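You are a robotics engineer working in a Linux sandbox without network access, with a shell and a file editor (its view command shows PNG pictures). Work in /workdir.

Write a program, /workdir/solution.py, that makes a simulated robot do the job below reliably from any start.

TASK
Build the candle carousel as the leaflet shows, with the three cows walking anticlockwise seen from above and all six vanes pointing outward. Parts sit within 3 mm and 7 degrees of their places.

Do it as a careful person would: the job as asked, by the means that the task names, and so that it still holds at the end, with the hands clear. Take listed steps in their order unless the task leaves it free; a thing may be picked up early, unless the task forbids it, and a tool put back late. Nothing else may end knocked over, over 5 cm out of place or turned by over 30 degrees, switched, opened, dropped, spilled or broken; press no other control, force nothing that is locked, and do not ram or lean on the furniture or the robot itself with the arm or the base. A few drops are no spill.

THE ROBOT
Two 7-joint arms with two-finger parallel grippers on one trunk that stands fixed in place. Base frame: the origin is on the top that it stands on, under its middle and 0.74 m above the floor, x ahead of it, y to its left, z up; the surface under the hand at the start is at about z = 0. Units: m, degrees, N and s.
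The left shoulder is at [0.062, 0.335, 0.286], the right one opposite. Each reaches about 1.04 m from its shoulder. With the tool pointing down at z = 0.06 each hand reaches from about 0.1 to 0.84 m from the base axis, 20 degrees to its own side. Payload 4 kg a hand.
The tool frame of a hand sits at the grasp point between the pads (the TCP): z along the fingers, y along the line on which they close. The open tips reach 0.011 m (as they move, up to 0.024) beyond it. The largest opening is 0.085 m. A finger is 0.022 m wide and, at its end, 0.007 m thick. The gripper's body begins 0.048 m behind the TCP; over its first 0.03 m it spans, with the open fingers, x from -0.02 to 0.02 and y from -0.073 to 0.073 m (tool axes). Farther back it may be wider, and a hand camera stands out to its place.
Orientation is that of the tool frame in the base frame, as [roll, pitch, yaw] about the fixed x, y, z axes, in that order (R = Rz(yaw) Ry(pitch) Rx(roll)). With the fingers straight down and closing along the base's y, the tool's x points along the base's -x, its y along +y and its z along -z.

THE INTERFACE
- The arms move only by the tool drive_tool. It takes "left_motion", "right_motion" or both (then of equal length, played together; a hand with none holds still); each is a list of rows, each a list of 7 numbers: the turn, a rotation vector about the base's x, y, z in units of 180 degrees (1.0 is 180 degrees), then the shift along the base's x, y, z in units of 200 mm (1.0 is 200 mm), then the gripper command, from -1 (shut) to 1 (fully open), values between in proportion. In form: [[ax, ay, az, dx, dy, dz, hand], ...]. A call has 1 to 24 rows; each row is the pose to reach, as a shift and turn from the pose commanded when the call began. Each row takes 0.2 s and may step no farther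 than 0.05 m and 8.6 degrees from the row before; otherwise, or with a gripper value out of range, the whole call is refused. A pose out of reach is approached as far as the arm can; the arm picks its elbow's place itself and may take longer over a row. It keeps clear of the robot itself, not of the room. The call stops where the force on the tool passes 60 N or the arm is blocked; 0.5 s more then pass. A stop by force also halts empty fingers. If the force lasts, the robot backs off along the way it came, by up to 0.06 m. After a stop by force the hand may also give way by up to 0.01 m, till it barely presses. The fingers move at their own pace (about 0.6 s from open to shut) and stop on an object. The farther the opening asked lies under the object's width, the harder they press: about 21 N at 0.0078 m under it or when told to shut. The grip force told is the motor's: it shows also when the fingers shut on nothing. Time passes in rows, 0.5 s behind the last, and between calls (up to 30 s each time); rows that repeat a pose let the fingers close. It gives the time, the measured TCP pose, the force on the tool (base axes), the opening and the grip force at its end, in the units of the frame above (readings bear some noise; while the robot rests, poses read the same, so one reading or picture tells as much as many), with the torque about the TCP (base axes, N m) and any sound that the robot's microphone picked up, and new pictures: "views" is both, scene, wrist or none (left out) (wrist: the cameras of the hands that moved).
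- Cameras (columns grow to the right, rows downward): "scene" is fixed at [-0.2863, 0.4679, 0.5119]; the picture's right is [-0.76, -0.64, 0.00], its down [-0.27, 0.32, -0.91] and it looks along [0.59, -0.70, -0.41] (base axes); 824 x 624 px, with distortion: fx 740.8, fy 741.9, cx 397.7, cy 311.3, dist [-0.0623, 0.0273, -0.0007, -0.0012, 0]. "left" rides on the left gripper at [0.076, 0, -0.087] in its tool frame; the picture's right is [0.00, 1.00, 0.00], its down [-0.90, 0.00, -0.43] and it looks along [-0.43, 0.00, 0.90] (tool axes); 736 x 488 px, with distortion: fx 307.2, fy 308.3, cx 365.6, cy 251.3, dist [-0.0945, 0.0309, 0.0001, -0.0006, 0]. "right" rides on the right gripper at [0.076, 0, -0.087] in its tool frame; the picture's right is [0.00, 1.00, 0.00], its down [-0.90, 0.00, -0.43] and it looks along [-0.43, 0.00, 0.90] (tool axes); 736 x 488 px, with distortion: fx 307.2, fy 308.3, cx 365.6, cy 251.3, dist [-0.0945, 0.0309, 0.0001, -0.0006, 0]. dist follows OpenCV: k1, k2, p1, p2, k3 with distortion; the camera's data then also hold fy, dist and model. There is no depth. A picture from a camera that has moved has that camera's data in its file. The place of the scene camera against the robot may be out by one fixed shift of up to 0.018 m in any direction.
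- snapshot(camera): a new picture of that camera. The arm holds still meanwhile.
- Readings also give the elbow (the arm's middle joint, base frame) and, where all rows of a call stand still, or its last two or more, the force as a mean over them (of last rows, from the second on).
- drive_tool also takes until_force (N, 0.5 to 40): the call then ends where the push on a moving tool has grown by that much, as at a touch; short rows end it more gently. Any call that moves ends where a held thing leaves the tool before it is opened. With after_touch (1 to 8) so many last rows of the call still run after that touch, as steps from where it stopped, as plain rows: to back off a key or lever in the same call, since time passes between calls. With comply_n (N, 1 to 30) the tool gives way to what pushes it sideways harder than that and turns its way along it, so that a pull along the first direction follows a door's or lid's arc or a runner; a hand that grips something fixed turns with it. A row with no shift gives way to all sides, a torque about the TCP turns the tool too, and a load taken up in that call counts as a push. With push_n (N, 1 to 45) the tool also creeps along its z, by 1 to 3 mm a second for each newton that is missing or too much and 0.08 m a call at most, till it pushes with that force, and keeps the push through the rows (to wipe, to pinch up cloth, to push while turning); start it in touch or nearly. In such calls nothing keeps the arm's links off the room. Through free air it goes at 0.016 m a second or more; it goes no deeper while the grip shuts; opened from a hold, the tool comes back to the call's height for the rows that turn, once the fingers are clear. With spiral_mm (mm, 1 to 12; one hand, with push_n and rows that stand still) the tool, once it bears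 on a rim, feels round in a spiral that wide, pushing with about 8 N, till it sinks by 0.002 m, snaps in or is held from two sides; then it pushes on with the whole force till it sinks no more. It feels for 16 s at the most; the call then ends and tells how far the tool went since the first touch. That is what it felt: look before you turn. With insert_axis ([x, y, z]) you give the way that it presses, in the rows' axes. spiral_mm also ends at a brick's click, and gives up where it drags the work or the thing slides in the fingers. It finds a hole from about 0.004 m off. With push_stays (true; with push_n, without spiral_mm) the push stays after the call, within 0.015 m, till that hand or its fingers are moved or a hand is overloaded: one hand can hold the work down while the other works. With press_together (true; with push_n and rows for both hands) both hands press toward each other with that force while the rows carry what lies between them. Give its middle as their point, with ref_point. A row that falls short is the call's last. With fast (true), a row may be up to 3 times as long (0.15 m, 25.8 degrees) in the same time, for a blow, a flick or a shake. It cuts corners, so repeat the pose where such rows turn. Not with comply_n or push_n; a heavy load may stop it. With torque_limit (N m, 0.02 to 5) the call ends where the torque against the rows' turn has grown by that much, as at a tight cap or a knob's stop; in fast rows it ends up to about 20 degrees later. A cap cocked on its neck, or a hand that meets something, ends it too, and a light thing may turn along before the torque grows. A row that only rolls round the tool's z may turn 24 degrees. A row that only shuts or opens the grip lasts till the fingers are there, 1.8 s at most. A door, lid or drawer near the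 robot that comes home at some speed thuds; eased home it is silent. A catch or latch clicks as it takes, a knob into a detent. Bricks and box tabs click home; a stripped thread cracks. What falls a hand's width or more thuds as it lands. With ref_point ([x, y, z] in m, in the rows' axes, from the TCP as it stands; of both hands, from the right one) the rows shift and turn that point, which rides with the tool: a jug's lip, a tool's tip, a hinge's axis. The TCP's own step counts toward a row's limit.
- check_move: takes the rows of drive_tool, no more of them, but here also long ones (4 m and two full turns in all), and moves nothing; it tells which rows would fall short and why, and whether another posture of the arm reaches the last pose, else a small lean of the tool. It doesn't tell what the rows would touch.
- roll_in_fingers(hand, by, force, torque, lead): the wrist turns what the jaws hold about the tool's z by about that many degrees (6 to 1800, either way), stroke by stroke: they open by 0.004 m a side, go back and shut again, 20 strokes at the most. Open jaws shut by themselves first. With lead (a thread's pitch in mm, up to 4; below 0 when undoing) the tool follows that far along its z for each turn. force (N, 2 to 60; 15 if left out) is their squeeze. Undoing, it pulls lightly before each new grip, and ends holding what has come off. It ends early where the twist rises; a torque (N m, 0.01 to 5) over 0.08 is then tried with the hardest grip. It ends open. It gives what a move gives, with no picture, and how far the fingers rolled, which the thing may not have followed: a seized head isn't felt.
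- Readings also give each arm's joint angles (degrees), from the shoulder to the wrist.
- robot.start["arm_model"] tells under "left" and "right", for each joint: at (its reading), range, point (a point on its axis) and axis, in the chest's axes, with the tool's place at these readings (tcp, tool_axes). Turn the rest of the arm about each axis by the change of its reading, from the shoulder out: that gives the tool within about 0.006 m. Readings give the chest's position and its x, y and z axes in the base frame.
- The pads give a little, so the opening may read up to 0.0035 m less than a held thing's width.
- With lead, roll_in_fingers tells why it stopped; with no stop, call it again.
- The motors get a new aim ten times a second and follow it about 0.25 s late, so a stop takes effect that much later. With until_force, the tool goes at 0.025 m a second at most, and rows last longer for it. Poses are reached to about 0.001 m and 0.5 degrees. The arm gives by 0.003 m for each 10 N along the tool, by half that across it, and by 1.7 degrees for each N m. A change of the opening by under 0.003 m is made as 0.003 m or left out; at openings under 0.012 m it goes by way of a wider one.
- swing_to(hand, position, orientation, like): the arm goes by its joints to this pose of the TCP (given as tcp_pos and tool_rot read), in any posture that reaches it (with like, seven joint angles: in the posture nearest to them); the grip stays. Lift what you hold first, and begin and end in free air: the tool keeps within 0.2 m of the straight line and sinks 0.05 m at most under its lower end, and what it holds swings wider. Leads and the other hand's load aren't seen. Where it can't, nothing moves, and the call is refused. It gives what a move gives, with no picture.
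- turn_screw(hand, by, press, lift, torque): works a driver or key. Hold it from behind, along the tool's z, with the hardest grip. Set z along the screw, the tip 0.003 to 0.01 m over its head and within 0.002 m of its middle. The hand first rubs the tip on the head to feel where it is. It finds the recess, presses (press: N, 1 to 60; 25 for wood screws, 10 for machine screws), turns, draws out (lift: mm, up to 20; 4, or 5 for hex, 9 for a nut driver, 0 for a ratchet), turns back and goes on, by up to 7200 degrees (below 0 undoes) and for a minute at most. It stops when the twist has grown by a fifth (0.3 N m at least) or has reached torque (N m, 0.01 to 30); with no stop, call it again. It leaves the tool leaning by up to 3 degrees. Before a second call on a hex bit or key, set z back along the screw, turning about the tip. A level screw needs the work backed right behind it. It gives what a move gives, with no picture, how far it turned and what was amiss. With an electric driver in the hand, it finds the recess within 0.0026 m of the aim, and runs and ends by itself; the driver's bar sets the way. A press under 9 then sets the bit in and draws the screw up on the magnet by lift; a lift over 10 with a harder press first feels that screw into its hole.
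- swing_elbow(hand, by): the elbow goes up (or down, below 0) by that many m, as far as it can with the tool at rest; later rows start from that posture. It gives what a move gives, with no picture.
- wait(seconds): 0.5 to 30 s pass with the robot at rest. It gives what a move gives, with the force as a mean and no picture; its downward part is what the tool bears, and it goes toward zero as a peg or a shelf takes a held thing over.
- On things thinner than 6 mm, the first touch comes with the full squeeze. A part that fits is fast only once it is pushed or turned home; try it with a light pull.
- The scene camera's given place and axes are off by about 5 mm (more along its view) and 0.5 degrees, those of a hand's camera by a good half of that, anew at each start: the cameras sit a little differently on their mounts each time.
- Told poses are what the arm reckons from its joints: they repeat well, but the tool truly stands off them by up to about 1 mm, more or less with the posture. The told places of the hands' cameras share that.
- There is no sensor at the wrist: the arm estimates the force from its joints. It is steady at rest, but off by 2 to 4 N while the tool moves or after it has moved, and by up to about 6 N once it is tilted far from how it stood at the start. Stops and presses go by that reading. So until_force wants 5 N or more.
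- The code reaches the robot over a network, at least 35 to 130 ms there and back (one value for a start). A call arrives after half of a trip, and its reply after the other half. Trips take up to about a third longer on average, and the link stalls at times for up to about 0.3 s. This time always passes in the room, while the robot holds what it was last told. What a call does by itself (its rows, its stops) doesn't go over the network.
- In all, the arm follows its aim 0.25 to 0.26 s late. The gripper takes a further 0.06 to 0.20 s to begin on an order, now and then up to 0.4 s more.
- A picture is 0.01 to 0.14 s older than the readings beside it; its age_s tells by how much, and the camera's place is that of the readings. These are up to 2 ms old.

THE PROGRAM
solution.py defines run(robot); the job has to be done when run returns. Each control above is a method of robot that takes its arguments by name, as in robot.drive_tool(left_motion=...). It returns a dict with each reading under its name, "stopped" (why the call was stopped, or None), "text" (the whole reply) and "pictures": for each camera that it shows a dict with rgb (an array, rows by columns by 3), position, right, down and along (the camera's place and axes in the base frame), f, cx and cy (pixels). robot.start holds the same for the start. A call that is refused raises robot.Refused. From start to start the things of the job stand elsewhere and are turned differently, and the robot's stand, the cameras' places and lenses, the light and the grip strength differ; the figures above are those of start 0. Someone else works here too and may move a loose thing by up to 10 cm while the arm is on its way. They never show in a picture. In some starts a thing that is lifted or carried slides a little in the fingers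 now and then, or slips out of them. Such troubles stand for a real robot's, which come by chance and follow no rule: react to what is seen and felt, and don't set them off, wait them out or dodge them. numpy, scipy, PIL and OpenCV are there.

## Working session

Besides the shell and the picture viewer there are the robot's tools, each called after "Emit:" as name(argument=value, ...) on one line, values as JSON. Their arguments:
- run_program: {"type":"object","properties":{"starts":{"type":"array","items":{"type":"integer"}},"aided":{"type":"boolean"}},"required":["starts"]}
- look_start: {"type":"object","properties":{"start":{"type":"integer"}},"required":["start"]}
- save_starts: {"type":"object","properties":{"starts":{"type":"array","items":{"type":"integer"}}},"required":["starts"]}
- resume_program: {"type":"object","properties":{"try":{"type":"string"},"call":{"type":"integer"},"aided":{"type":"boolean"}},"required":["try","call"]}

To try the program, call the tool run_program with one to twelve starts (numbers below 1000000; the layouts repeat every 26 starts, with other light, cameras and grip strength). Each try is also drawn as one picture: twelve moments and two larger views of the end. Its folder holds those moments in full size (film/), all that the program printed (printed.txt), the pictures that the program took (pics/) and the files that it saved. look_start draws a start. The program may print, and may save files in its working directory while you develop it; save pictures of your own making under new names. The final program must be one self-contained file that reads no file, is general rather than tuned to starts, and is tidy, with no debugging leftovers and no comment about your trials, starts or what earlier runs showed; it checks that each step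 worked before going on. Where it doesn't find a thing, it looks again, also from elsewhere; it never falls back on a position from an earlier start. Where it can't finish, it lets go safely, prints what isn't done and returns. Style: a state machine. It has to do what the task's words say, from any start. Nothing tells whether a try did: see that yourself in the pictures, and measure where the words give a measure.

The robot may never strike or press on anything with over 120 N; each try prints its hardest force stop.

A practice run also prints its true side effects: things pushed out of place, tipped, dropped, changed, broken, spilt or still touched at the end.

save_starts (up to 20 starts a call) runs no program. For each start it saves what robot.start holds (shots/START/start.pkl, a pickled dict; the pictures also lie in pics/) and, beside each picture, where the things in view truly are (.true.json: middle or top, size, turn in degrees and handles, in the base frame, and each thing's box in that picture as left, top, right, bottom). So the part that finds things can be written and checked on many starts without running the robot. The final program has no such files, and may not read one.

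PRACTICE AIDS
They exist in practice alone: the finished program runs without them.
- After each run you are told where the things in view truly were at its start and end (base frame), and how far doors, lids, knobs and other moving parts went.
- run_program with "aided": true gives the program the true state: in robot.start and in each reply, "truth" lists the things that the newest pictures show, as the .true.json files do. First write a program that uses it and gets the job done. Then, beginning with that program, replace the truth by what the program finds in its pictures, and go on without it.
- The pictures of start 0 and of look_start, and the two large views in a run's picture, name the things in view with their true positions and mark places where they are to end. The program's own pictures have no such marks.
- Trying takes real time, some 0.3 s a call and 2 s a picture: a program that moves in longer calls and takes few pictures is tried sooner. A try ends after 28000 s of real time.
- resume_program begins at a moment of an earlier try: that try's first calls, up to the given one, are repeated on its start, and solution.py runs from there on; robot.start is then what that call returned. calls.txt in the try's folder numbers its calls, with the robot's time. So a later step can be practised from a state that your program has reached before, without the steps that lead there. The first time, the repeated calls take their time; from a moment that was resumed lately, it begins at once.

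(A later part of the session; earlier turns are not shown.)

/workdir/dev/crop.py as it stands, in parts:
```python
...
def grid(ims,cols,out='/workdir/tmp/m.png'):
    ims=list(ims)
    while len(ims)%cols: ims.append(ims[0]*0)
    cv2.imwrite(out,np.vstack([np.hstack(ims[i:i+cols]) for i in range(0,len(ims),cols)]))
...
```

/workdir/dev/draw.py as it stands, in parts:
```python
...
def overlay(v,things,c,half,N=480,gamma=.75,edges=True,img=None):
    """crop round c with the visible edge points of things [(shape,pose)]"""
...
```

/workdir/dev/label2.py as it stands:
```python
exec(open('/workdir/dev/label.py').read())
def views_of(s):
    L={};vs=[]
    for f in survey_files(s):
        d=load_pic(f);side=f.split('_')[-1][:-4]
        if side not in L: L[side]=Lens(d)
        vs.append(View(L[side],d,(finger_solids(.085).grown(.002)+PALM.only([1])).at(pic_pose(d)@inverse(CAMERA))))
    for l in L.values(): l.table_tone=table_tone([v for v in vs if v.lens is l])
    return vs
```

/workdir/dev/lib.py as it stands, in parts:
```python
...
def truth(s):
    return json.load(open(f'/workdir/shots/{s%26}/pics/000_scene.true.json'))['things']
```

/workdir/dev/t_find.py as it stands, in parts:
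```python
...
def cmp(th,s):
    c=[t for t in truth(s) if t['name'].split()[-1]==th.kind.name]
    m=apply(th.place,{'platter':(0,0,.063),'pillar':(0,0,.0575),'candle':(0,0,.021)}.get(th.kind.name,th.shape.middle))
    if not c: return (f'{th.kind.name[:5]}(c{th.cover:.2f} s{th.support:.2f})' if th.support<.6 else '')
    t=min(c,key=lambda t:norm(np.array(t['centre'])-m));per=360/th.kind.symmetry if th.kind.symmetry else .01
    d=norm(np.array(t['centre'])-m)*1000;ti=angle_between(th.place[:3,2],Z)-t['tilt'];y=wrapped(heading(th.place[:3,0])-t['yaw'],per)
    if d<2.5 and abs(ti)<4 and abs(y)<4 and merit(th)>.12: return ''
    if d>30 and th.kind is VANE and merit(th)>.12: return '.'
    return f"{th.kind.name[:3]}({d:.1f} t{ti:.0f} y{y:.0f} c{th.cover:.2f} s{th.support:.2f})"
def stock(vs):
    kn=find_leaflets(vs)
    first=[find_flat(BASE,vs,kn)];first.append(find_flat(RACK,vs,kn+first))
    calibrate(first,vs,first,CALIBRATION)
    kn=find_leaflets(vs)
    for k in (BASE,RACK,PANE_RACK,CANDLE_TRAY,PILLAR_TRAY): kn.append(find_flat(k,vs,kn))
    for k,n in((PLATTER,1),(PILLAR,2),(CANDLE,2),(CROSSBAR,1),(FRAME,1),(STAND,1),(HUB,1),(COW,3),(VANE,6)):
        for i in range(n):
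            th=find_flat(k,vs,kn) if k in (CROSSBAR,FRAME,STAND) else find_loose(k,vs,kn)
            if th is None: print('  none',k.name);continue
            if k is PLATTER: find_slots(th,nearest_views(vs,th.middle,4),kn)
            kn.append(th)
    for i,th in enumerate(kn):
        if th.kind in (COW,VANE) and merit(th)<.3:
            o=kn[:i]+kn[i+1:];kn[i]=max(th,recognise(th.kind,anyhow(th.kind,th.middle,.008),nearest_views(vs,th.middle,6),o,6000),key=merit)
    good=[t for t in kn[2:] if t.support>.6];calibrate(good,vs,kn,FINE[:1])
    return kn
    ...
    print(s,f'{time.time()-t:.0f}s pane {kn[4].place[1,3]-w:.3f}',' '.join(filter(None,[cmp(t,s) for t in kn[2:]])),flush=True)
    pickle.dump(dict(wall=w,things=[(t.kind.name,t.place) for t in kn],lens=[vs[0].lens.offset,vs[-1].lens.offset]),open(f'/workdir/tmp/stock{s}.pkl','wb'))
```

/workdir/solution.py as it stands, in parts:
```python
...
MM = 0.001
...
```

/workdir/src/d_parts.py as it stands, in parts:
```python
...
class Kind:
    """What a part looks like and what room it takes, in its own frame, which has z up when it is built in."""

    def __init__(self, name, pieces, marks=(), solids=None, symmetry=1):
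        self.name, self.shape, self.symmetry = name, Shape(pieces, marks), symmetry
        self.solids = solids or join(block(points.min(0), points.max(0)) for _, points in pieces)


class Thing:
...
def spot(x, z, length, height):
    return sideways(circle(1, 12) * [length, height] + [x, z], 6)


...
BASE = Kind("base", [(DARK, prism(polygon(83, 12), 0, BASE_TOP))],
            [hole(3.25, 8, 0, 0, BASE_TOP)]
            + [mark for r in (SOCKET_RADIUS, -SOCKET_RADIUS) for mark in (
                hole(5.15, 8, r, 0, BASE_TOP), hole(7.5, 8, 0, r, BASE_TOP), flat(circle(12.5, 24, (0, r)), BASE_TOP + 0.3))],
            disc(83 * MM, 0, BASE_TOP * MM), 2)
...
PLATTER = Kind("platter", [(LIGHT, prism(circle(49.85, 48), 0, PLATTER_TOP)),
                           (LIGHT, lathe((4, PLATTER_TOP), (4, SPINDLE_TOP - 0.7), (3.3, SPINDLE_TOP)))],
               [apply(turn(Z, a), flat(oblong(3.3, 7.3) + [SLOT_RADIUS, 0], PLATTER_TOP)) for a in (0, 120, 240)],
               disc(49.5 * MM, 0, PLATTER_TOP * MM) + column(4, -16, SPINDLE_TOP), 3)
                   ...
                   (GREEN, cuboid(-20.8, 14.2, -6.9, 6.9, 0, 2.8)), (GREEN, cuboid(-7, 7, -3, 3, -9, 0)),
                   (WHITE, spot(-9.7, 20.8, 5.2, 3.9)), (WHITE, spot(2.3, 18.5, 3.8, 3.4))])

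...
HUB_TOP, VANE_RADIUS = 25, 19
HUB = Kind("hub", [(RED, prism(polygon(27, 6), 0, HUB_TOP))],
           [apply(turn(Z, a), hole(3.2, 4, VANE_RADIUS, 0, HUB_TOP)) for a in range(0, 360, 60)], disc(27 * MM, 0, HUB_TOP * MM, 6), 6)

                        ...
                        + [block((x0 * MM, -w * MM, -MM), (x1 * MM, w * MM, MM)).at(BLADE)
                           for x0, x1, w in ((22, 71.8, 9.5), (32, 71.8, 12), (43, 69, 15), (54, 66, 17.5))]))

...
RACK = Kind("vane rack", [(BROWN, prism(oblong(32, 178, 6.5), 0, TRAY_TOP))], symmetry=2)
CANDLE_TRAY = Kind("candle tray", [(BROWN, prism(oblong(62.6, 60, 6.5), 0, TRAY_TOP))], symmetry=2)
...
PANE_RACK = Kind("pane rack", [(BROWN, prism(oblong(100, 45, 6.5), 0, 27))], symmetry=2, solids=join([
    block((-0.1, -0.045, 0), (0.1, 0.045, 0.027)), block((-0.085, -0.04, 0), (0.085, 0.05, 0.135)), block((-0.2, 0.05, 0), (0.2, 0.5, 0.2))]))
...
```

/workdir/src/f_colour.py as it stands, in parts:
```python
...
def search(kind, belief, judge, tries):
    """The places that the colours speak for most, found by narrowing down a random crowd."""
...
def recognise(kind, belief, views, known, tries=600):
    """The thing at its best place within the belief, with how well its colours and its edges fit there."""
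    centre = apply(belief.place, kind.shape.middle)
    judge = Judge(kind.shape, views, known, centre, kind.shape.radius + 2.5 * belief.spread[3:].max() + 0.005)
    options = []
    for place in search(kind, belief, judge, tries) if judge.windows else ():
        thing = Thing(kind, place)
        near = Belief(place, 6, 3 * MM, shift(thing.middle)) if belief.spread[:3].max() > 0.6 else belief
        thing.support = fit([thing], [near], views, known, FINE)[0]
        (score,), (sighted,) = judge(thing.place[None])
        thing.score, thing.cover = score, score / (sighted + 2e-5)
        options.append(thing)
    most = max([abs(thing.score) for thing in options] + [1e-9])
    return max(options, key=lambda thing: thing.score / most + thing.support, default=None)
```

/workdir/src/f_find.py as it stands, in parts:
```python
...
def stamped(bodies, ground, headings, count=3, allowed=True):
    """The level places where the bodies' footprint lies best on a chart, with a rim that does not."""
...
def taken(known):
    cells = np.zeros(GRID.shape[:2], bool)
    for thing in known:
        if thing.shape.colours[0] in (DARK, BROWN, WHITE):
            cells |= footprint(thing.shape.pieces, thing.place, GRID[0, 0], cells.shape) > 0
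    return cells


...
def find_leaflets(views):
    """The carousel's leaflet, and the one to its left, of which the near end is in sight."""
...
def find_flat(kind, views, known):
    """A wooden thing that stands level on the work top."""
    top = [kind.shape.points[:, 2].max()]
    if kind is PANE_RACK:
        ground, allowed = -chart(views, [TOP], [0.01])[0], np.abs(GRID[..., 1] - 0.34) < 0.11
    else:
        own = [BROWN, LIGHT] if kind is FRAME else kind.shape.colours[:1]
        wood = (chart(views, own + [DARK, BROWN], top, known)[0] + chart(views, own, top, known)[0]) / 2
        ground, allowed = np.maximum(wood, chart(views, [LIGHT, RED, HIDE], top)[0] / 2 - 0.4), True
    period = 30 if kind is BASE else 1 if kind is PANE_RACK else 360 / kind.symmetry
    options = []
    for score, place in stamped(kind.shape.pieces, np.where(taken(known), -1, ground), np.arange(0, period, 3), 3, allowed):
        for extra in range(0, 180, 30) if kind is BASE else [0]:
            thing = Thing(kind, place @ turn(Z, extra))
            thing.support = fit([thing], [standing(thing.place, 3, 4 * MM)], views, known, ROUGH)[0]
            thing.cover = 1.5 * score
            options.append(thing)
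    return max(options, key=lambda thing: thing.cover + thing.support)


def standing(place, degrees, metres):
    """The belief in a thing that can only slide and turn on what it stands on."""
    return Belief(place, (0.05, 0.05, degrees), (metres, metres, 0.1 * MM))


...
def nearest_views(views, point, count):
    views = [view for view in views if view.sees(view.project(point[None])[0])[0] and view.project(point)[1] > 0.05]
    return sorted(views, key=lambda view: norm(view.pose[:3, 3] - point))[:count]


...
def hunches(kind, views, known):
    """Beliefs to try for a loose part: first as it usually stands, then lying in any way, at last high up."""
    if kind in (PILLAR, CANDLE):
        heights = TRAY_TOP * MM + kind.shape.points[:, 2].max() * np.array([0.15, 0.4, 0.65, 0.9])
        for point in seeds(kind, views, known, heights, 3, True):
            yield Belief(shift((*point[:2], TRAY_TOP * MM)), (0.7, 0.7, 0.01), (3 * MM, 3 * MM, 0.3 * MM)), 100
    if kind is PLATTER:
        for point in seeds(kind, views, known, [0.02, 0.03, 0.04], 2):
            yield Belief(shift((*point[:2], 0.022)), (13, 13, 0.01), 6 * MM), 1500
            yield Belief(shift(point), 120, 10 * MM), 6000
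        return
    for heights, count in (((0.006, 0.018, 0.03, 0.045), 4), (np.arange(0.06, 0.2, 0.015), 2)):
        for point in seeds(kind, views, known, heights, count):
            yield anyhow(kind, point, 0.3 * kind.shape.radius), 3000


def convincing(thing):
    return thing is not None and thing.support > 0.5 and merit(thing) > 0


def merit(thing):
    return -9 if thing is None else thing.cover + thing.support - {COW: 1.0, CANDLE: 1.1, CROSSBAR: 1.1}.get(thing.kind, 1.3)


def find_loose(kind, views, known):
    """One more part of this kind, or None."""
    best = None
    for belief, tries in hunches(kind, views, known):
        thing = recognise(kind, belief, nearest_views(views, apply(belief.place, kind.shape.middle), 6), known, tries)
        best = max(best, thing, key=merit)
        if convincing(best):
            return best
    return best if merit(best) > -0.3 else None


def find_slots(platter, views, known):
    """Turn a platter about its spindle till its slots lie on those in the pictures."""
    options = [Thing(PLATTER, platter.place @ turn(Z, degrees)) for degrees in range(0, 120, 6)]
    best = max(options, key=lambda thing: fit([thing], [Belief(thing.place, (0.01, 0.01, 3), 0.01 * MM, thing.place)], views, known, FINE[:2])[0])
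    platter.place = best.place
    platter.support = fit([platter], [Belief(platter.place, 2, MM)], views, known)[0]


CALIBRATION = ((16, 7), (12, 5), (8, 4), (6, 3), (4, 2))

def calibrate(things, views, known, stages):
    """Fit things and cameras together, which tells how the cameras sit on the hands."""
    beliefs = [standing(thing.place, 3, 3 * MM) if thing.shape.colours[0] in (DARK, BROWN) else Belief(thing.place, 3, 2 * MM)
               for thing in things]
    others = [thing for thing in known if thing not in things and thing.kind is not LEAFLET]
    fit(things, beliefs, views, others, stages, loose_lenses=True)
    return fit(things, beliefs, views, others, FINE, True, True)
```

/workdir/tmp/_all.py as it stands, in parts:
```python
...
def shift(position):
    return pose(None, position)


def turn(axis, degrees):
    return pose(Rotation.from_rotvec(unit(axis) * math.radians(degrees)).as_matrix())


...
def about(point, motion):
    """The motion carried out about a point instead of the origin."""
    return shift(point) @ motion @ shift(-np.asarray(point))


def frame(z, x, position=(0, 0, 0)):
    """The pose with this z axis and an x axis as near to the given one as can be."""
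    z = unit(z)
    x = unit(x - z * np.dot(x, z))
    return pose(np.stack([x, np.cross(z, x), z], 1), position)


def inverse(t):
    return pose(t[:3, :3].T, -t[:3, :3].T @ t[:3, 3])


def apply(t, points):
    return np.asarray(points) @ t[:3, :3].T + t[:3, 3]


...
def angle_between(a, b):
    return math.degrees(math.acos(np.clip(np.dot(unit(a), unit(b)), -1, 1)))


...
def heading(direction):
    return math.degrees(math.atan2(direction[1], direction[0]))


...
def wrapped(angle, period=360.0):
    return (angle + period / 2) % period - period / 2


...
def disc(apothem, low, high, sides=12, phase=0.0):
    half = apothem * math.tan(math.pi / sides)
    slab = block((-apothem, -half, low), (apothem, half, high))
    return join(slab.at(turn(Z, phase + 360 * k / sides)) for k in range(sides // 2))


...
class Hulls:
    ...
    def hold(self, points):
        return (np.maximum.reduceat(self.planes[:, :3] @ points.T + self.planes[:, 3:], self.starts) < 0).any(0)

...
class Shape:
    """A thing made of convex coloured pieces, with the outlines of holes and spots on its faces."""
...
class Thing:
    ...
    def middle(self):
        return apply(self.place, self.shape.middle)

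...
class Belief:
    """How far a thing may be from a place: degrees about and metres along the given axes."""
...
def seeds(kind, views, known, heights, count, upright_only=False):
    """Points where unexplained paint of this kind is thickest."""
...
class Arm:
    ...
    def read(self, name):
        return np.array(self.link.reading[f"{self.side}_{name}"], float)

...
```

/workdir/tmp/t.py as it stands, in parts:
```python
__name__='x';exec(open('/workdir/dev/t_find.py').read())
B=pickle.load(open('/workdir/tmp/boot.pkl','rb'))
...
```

```bash
cd /workdir && export OPENBLAS_NUM_THREADS=1
python3 - <<'E'
p='src/f_find.py'; s=open(p).read()
old=s[s.index('    period = 30 if kind is BASE'):s.index('def standing(')]
s=s.replace(old,'''    headings = [0] if kind in (BASE, PANE_RACK) else np.arange(0, 360 / kind.symmetry, 3)
    options = []
    for score, place in stamped(kind.shape.pieces, np.where(taken(known), -1, ground), headings, 1 if kind is BASE else 3, allowed):
        thing = Thing(kind, place)
        if kind is BASE:
            fit([thing], [standing(thing.place, 0.01, 4 * MM)], views, known, ROUGH[:2])
            find_turn(thing, views, known)
        thing.support = fit([thing], [standing(thing.place, 3, 4 * MM)], views, known, ROUGH)[0]
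        thing.cover = 1.5 * score
        options.append(thing)
    return max(options, key=merit)


def find_turn(thing, views, known):
    """Turn a nearly round thing about its axis till its holes lie on those in the pictures."""
    views = nearest_views(views, thing.middle, 4)
    options = [Thing(thing.kind, thing.place @ turn(Z, degrees)) for degrees in np.arange(0, 360 / thing.kind.symmetry, 5)]
    thing.place = max(options, key=lambda t: fit([t], [Belief(t.place, (0.01, 0.01, 3), 0.5 * MM, t.place)], views, known, FINE[:2])[0]).place


''')
old=s[s.index('def find_slots'):s.index('CALIBRATION =')]
s=s.replace(old,'')
s=s.replace('''        best = max(best, thing, key=merit)
        if convincing(best):''','''        if thing and kind is PLATTER:
            find_turn(thing, views, known)
            thing.support = fit([thing], [Belief(thing.place, 2, MM)], views, known)[0]
        best = max(best, thing, key=merit)
        if convincing(best):''')
s=s.replace("thing.support > 0.5 and merit(thing) > 0","thing.support > (0.7 if thing.kind is PLATTER else 0.55) and merit(thing) > 0")
s=s.replace('''            yield Belief(shift((*point[:2], 0.022)), (13, 13, 0.01), 6 * MM), 1500
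''','''            yield Belief(shift((*point[:2], 0.022)), (13, 13, 0.01), 6 * MM), 3000
            yield Belief(shift((*point[:2], 0.02)), (16, 16, 0.01), 5 * MM), 8000
''')
open(p,'w').write(s)

p='src/f_colour.py'; s=open(p).read()
old=s[s.index('    for place in search(kind, belief, judge, tries) if judge.windows'):]
s=s.replace(old,'''    places = list(search(kind, belief, judge, tries)) if judge.windows else []
    if belief.spread[:3].min() > 0.6:
        places += [place @ twin for place in places[:2] for twin in kind.twins]
    for place in places:
        thing = Thing(kind, place)
        near = Belief(place, 6, 3 * MM, shift(thing.middle)) if belief.spread[:3].max() > 0.6 else belief
        thing.support = fit([thing], [near], views, known, ROUGH[1:])[0]
        (score,), (sighted,) = judge(thing.place[None])
        thing.score, thing.cover = score, score / (sighted + 2e-5)
        options.append(thing)
    most = max([abs(thing.score) for thing in options] + [1e-9])
    return max(options, key=lambda thing: 0.6 * thing.score / most + thing.support, default=None)
''')
open(p,'w').write(s)

p='src/d_parts.py'; s=open(p).read()
s=s.replace("solids=None, symmetry=1):\n        self.name, self.shape, self.symmetry = name, Shape(pieces, marks), symmetry","solids=None, symmetry=1, twins=()):\n        self.name, self.shape, self.symmetry, self.twins = name, Shape(pieces, marks), symmetry, twins")
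s=s.replace('''"""What a part looks like and what room it takes, in its own frame, which has z up when it is built in."""''','''"""What a part looks like and what room it takes, in its own frame, which has z up when it is built in.
    Twins are turns after which it looks much the same."""''')
s=s.replace("disc(27 * MM, 0, HUB_TOP * MM, 6), 6)","disc(27 * MM, 0, HUB_TOP * MM, 6), 6,\n           [about(HUB_TOP / 2 * MM * Z, turn(X, 180))])")
s=s.replace("(54, 66, 17.5))]))","(54, 66, 17.5))]),\n            twins=[about(9 * MM * Z, turn(X, 180)), about(7 * MM * Z, turn(X, 180))])")
s=s.replace("(WHITE, spot(2.3, 18.5, 3.8, 3.4))])","(WHITE, spot(2.3, 18.5, 3.8, 3.4))],\n           twins=[about(-2 * MM * X, turn(Z, 180))])")
open(p,'w').write(s)

p='dev/t_find.py'; s=open(p).read()
old=s[s.index('def stock('):s.index("    kn=find_leaflets(vs)\n    for k in (BASE")]
s=s.replace(old,'''def stock(vs):
    for stages in (CALIBRATION,CALIBRATION[1:]):
        first=[]
        for k in (BASE,RACK,CANDLE_TRAY): first.append(find_flat(k,vs,first))
        calibrate(first,vs,first,stages)
''')
s=s.replace("            if k is PLATTER: find_slots(th,nearest_views(vs,th.middle,4),kn)\n","")
s=s.replace("y=wrapped(heading(th.place[:3,0])-t['yaw'],per)","y=wrapped(heading(th.place[:3,0])-t['yaw']-30*(th.kind is PLATTER),per)")
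s=s.replace("if th.support<.6 else","if th.support<.42 else")
open(p,'w').write(s)
E
python3 dev/t_find.py $(seq 0 12) > tmp/o1 2>&1 & python3 dev/t_find.py $(seq 13 25) > tmp/o2 2>&1; wait; cat tmp/o1 tmp/o2
```

```text
0 29s pane 0.831 .
1 30s pane 0.830 can(2.7 t1 y-0 c0.77 s0.62) . van(0.9 t-1 y-1 c0.56 s0.83)
2 30s pane 0.830 .
3 30s pane 0.832 . van(1.9 t0 y-0 c0.64 s0.74)
4 29s pane 0.834 .
5 28s pane 0.830 can(2.6 t2 y-0 c0.76 s0.68) cow(1.4 t2 y-2 c0.38 s0.73) .
6 35s pane 0.831 pil(138.9 t84 y-0 c0.65 s0.42) van(258.5 t-4 y-40 c0.78 s0.42)
7 30s pane 0.828 .
8 30s pane 0.828 .
9 37s pane 0.830 pla(4.7 t-0 y-3 c0.94 s0.51) cro(0.6 t0 y2 c0.41 s0.64) cow(1.8 t4 y-1 c0.31 s0.68) .
10 31s pane 0.829 cow(45.1 t109 y123 c0.56 s0.48) .
11 35s pane 0.827 can(439.0 t81 y0 c0.95 s0.51) . van(1.4 t0 y-0 c0.59 s0.79)
12 26s pane 0.831 cow(5.3 t24 y2 c0.56 s0.56) .
13 29s pane 0.831 can(3.4 t1 y-0 c0.78 s0.73) .
14 29s pane 0.829 .
15 29s pane 0.827 can(4.0 t2 y-0 c0.79 s0.80) cow(1.8 t2 y1 c0.34 s0.76) .
16 30s pane 0.830 can(6.9 t5 y-0 c0.78 s0.64) cow(3.2 t6 y-2 c0.59 s0.63) .
17 30s pane 0.830 .
18 30s pane 0.827 can(2.7 t1 y0 c0.75 s0.68) cow(1.5 t2 y0 c0.27 s0.75) .
19 27s pane 0.830 .
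20 31s pane 0.830 can(2.6 t1 y0 c0.75 s0.63) .
21 27s pane 0.831 platt(c0.31 s0.36) .
22 29s pane 0.828 .
23 34s pane 0.831 pil(5.3 t4 y0 c0.72 s0.67) cow(2.4 t1 y-1 c0.38 s0.70) cow(49.6 t42 y32 c0.36 s0.42) . van(2.1 t-0 y1 c0.69 s0.71)
24 30s pane 0.828 
25 31s pane 0.830 .
```

```bash
cd /workdir && export OPENBLAS_NUM_THREADS=1
cat > tmp/t.py <<'E'
__name__='x';exec(open('/workdir/dev/t_find.py').read())
def loaded(s):
    d=pickle.load(open(f'/workdir/tmp/stock{s}.pkl','rb'));vs=views_of(s);vs[0].lens.offset,vs[-1].lens.offset=d['lens']
    return vs,[Thing(KINDS[n],T) for n,T in d['things']]
vs,kn=loaded(9);p=[t for t in kn if t.kind is PLATTER][0];print(p.place,[t for t in truth(9) if 'platter' in t['name']])
ims=[overlay(v,[(p.shape,p.place)],p.middle,.1,400) for v in nearest_views(vs,p.middle,4)]
vs,kn=loaded(6);p=[t for t in kn if t.kind is PILLAR][0]
print([t['centre'] for t in truth(6) if 'pillar' in t['name']],p.place[:3,3],seeds(PILLAR,vs,kn[:kn.index(p)+1],.024+.126*np.array([.15,.4,.65,.9]),3,True))
ims+=[overlay(v,[(p.shape,p.place)],p.middle,.13,400) for v in nearest_views(vs,p.middle,4)]
grid(ims,4)
E
python3 tmp/t.py
```

```text
[[-0.9682  0.1845  0.1691  0.2995]
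 [-0.1887 -0.982  -0.0092  0.0979]
 [ 0.1644 -0.0408  0.9855  0.0255]
 [ 0.      0.      0.      1.    ]] [{'name': 'carousel platter', 'centre': [0.31, 0.098, 0.083], 'size': [0.099, 0.099, 0.158], 'yaw': -76.0, 'tilt': 10, 'foot_top_z': [-0.006, 0.171], 'box': [229, 357, 300, 457]}]
[[0.436, -0.348, 0.082], [0.451, -0.402, 0.082]] [ 0.4362 -0.3493  0.0245] [array([ 0.39  , -0.171 ,  0.0429]), array([ 0.444 , -0.219 ,  0.0429]), array([ 0.471 , -0.219 ,  0.0429])]
```

View /workdir/tmp/m.png

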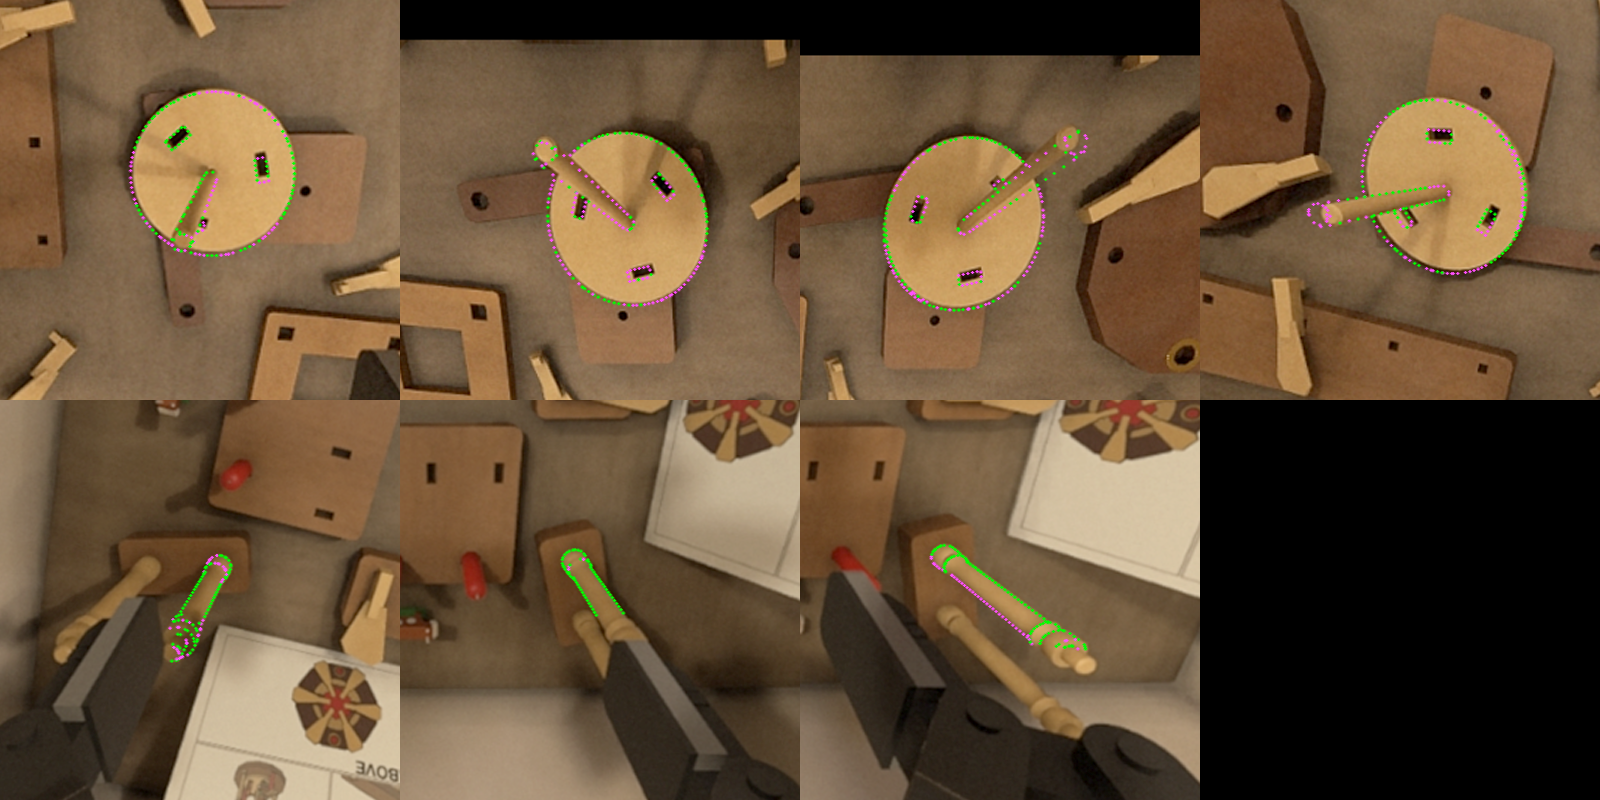

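```bash
cd /workdir && export OPENBLAS_NUM_THREADS=1
cat > tmp/t.py <<'E'
exec(open('/workdir/dev/label2.py').read())
for k in (VANE,COW,HUB,CROSSBAR):
    hs=[ConvexHull(p) for p in k.shape.pieces]
    rnd=np.random.default_rng(0).uniform(k.shape.points.min(0),k.shape.points.max(0),(200000,3));com=rnd[k.shape.hulls.hold(rnd)].mean(0)
    H=ConvexHull(np.vstack(k.shape.pieces));print(k.name,com*1000)
    seen=[]
    for eq,sx in zip(H.equations,H.simplices):
        n=eq[:3];h=-(com@n+eq[3]);foot=com+h*n
        d=H.equations[:,:3]@foot+H.equations[:,3]
        if d.max()<1e-7 and not any(n@m>.9999 for m in seen):
            seen.append(n);P=H.points[H.vertices];on=P[np.abs(P@n+eq[3])<1e-6];F=frame(n,[.3,.5,.8],foot)
            m=-ConvexHull(apply(inverse(F),on)[:,:2]).equations[:,2].max()
            up=-n;print('  tilt %.0f roll %.0f pitch %.1f h %.1f margin %.1f mm %.0f deg midz %.0f'%(angle_between(up,Z),math.degrees(math.atan2(up[1],up[2])),math.degrees(math.asin(up[0])),h*1000,m*1000,math.degrees(math.atan(m/h)),-(k.shape.middle@n+eq[3])*1000))
# rolls seen
for s in range(26):
    d=pickle.load(open(f'/workdir/tmp/stock{s}.pkl','rb'))
    print(s,[(round(math.degrees(math.atan2(T[2,1],T[2,2]))),round(math.degrees(math.asin(T[2,0]))),round(apply(T,VANE.shape.middle)[2]*1000)) for n,T in d['things'] if n=='vane'],[(round(math.degrees(math.atan2(T[2,1],T[2,2]))),round(math.degrees(math.asin(T[2,0])))) for n,T in d['things'] if n=='cow' and T[2,2]<.98])
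E
python3 tmp/t.py
```

```text
vane [25.8869 -0.0629  7.0222]
  tilt 90 roll 90 pitch 9.5 h 9.8 margin 1.2 mm 7 deg midz 11
  tilt 26 roll -22 pitch -13.4 h 9.9 margin 1.0 mm 6 deg midz 7
  tilt 44 roll -43 pitch -9.3 h 9.6 margin 2.4 mm 14 deg midz 7
  tilt 63 roll -63 pitch 0.0 h 9.8 margin 0.2 mm 1 deg midz 9
  tilt 77 roll -77 pitch 6.0 h 9.5 margin 2.3 mm 14 deg midz 10
  tilt 161 roll 161 pitch -0.0 h 6.6 margin 2.7 mm 22 deg midz 8
  tilt 90 roll 180 pitch 90.0 h 30.8 margin 4.7 mm 9 deg midz 38
cow [-0.9147 -0.0071 14.8798]
  tilt 92 roll 92 pitch 0.2 h 6.4 margin 0.3 mm 3 deg midz 7
  tilt 92 roll -92 pitch 0.2 h 6.5 margin 0.3 mm 3 deg midz 7
  tilt 176 roll 180 pitch 3.8 h 14.1 margin 5.7 mm 22 deg midz 19
  tilt 33 roll -0 pitch 33.1 h 23.3 margin 4.7 mm 11 deg midz 21
  tilt 95 roll -180 pitch 84.8 h 18.7 margin 6.2 mm 18 deg midz 21
  tilt 68 roll -0 pitch -67.9 h 19.6 margin 6.6 mm 19 deg midz 16
  tilt 0 roll -0 pitch 0.0 h 23.9 margin 3.0 mm 7 deg midz 20
hub [ 0.0154 -0.0371 12.5162]
  tilt 0 roll -0 pitch -0.0 h 12.5 margin 27.0 mm 65 deg midz 12
  tilt 90 roll 90 pitch -90.0 h 27.0 margin 12.5 mm 25 deg midz 27
  tilt 90 roll -90 pitch -30.0 h 27.0 margin 12.5 mm 25 deg midz 27
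  tilt 90 roll 90 pitch 30.0 h 27.0 margin 12.5 mm 25 deg midz 27
  tilt 90 roll 90 pitch -30.0 h 27.0 margin 12.5 mm 25 deg midz 27
  tilt 180 roll 180 pitch -0.0 h 12.5 margin 27.0 mm 65 deg midz 12
  tilt 90 roll -90 pitch 90.0 h 27.0 margin 12.5 mm 25 deg midz 27
  tilt 90 roll -90 pitch 30.0 h 27.0 margin 12.5 mm 25 deg midz 27
crossbar [ 0.0554 -0.0251  6.0102]
  tilt 90 roll -90 pitch 0.0 h 12.0 margin 6.0 mm 26 deg midz 12
  tilt 90 roll 90 pitch -0.0 h 12.0 margin 6.0 mm 27 deg midz 12
  tilt 90 roll -180 pitch 90.0 h 82.1 margin 6.0 mm 4 deg midz 82
  tilt 90 roll -180 pitch -90.0 h 81.9 margin 6.0 mm 4 deg midz 82
  tilt 0 roll -0 pitch -0.0 h 6.0 margin 12.0 mm 63 deg midz 6
  tilt 180 roll -180 pitch 0.0 h 6.0 margin 12.0 mm 63 deg midz 6
0 [(1, 0, 30), (-75, 5, 10), (-1, 0, 30), (0, 0, 30), (0, 0, 30), (-75, 5, 10)] [(-91, 0), (1, -66)]
1 [(-46, -7, 7), (1, 0, 29), (0, 0, 29), (-75, 6, 10), (-75, 5, 10), (-89, 0, 17)] [(-47, -18)]
2 [(163, 0, 8), (0, 0, 29), (-75, 6, 9), (-75, 5, 9), (-77, 9, 19), (-75, 5, 9)] []
3 [(-25, 1, 15), (162, 0, 9), (0, 0, 30), (0, 0, 30), (-75, 6, 10), (-75, 5, 10)] []
4 [(-28, -4, 24), (-1, 0, 18), (-76, 5, 10), (-46, -7, 8), (0, 0, 30), (-75, 5, 10)] [(91, 0), (92, 1)]
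5 [(0, 0, 24), (-75, 5, 10), (0, 0, 30), (0, 0, 30), (0, 0, 30), (-76, 6, 10)] []
6 [(-47, -7, 8), (-75, 6, 10), (-29, 2, 21), (-6, 29, 31), (-64, 0, 10), (26, 3, 35)] []
7 [(-1, 0, 29), (-75, 5, 10), (-75, 5, 10), (179, 6, 11), (-75, -7, 17), (-75, 5, 10)] [(92, 1), (91, 0)]
8 [(-48, -7, 7), (-21, 9, 19), (-1, 0, 30), (0, 0, 30), (-75, 6, 10), (-75, 6, 10)] []
9 [(0, 0, 23), (163, 0, 8), (90, 9, 11), (0, 0, 30), (-75, 5, 9), (-76, 6, 10)] []
10 [(0, 0, 23), (0, 0, 18), (-75, 5, 10), (0, 0, 30), (0, 0, 30), (-76, 5, 10)] [(119, -47)]
11 [(-48, -7, 7), (-47, -7, 7), (1, 0, 30), (-28, -4, 11), (-75, 6, 9), (-75, 5, 9)] []
12 [(-1, 0, 23), (-29, -5, 11), (-72, 20, 19), (0, 0, 29), (-76, 6, 9), (-87, 9, 10)] [(-11, 21)]
13 [(1, 0, 23), (0, 0, 29), (-18, -13, 7), (-75, 5, 9), (0, 0, 29), (28, -16, 18)] []
14 [(-1, 0, 23), (122, 4, 10), (-20, -14, 7), (-1, 0, 29), (-48, -7, 7), (-76, 5, 9)] []
15 [(-75, 6, 10), (-19, -13, 7), (8, -8, 10), (-1, 0, 30), (-1, 0, 30), (-48, -7, 7)] []
16 [(-26, 1, 14), (162, 0, 8), (-33, 9, 18), (-75, 5, 10), (-19, -13, 7), (-42, -20, 13)] []
17 [(0, 0, 23), (-76, 5, 10), (0, 0, 30), (-76, 5, 10), (-76, 5, 9), (-90, 0, 17)] [(-92, 1), (99, 64)]
18 [(152, 21, 22), (-20, -13, 7), (178, 5, 11), (-75, 5, 9), (-87, 8, 11), (-76, 5, 10)] []
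19 [(-18, -13, 7), (-23, 1, 15), (162, 0, 8), (1, 0, 30), (0, 0, 30), (0, 0, 30)] [(-91, -1), (91, 1)]
20 [(1, 0, 23), (-24, 8, 19), (-48, -7, 7), (-75, 5, 10), (-75, 5, 10), (-75, 6, 10)] []
21 [(-25, 1, 15), (163, 0, 9), (-47, -8, 8), (-76, 5, 10), (-76, 6, 10), (-75, 6, 10)] []
22 [(1, 0, 24), (163, 0, 9), (1, 0, 30), (-76, 5, 10), (-75, 6, 10), (89, 9, 11)] []
23 [(0, 0, 24), (-27, 1, 15), (-20, -13, 7), (0, 0, 30), (0, 0, 30), (-75, 4, 10)] [(1, -42)]
24 [(164, 0, 9), (-27, -4, 24), (-75, 5, 10), (0, 0, 30), (0, 0, 30), (-76, 5, 10)] []
25 [(-19, -13, 7), (162, 0, 8), (0, 0, 23), (1, 0, 30), (-75, 6, 10), (-75, 6, 9)] [(180, 5)]
```

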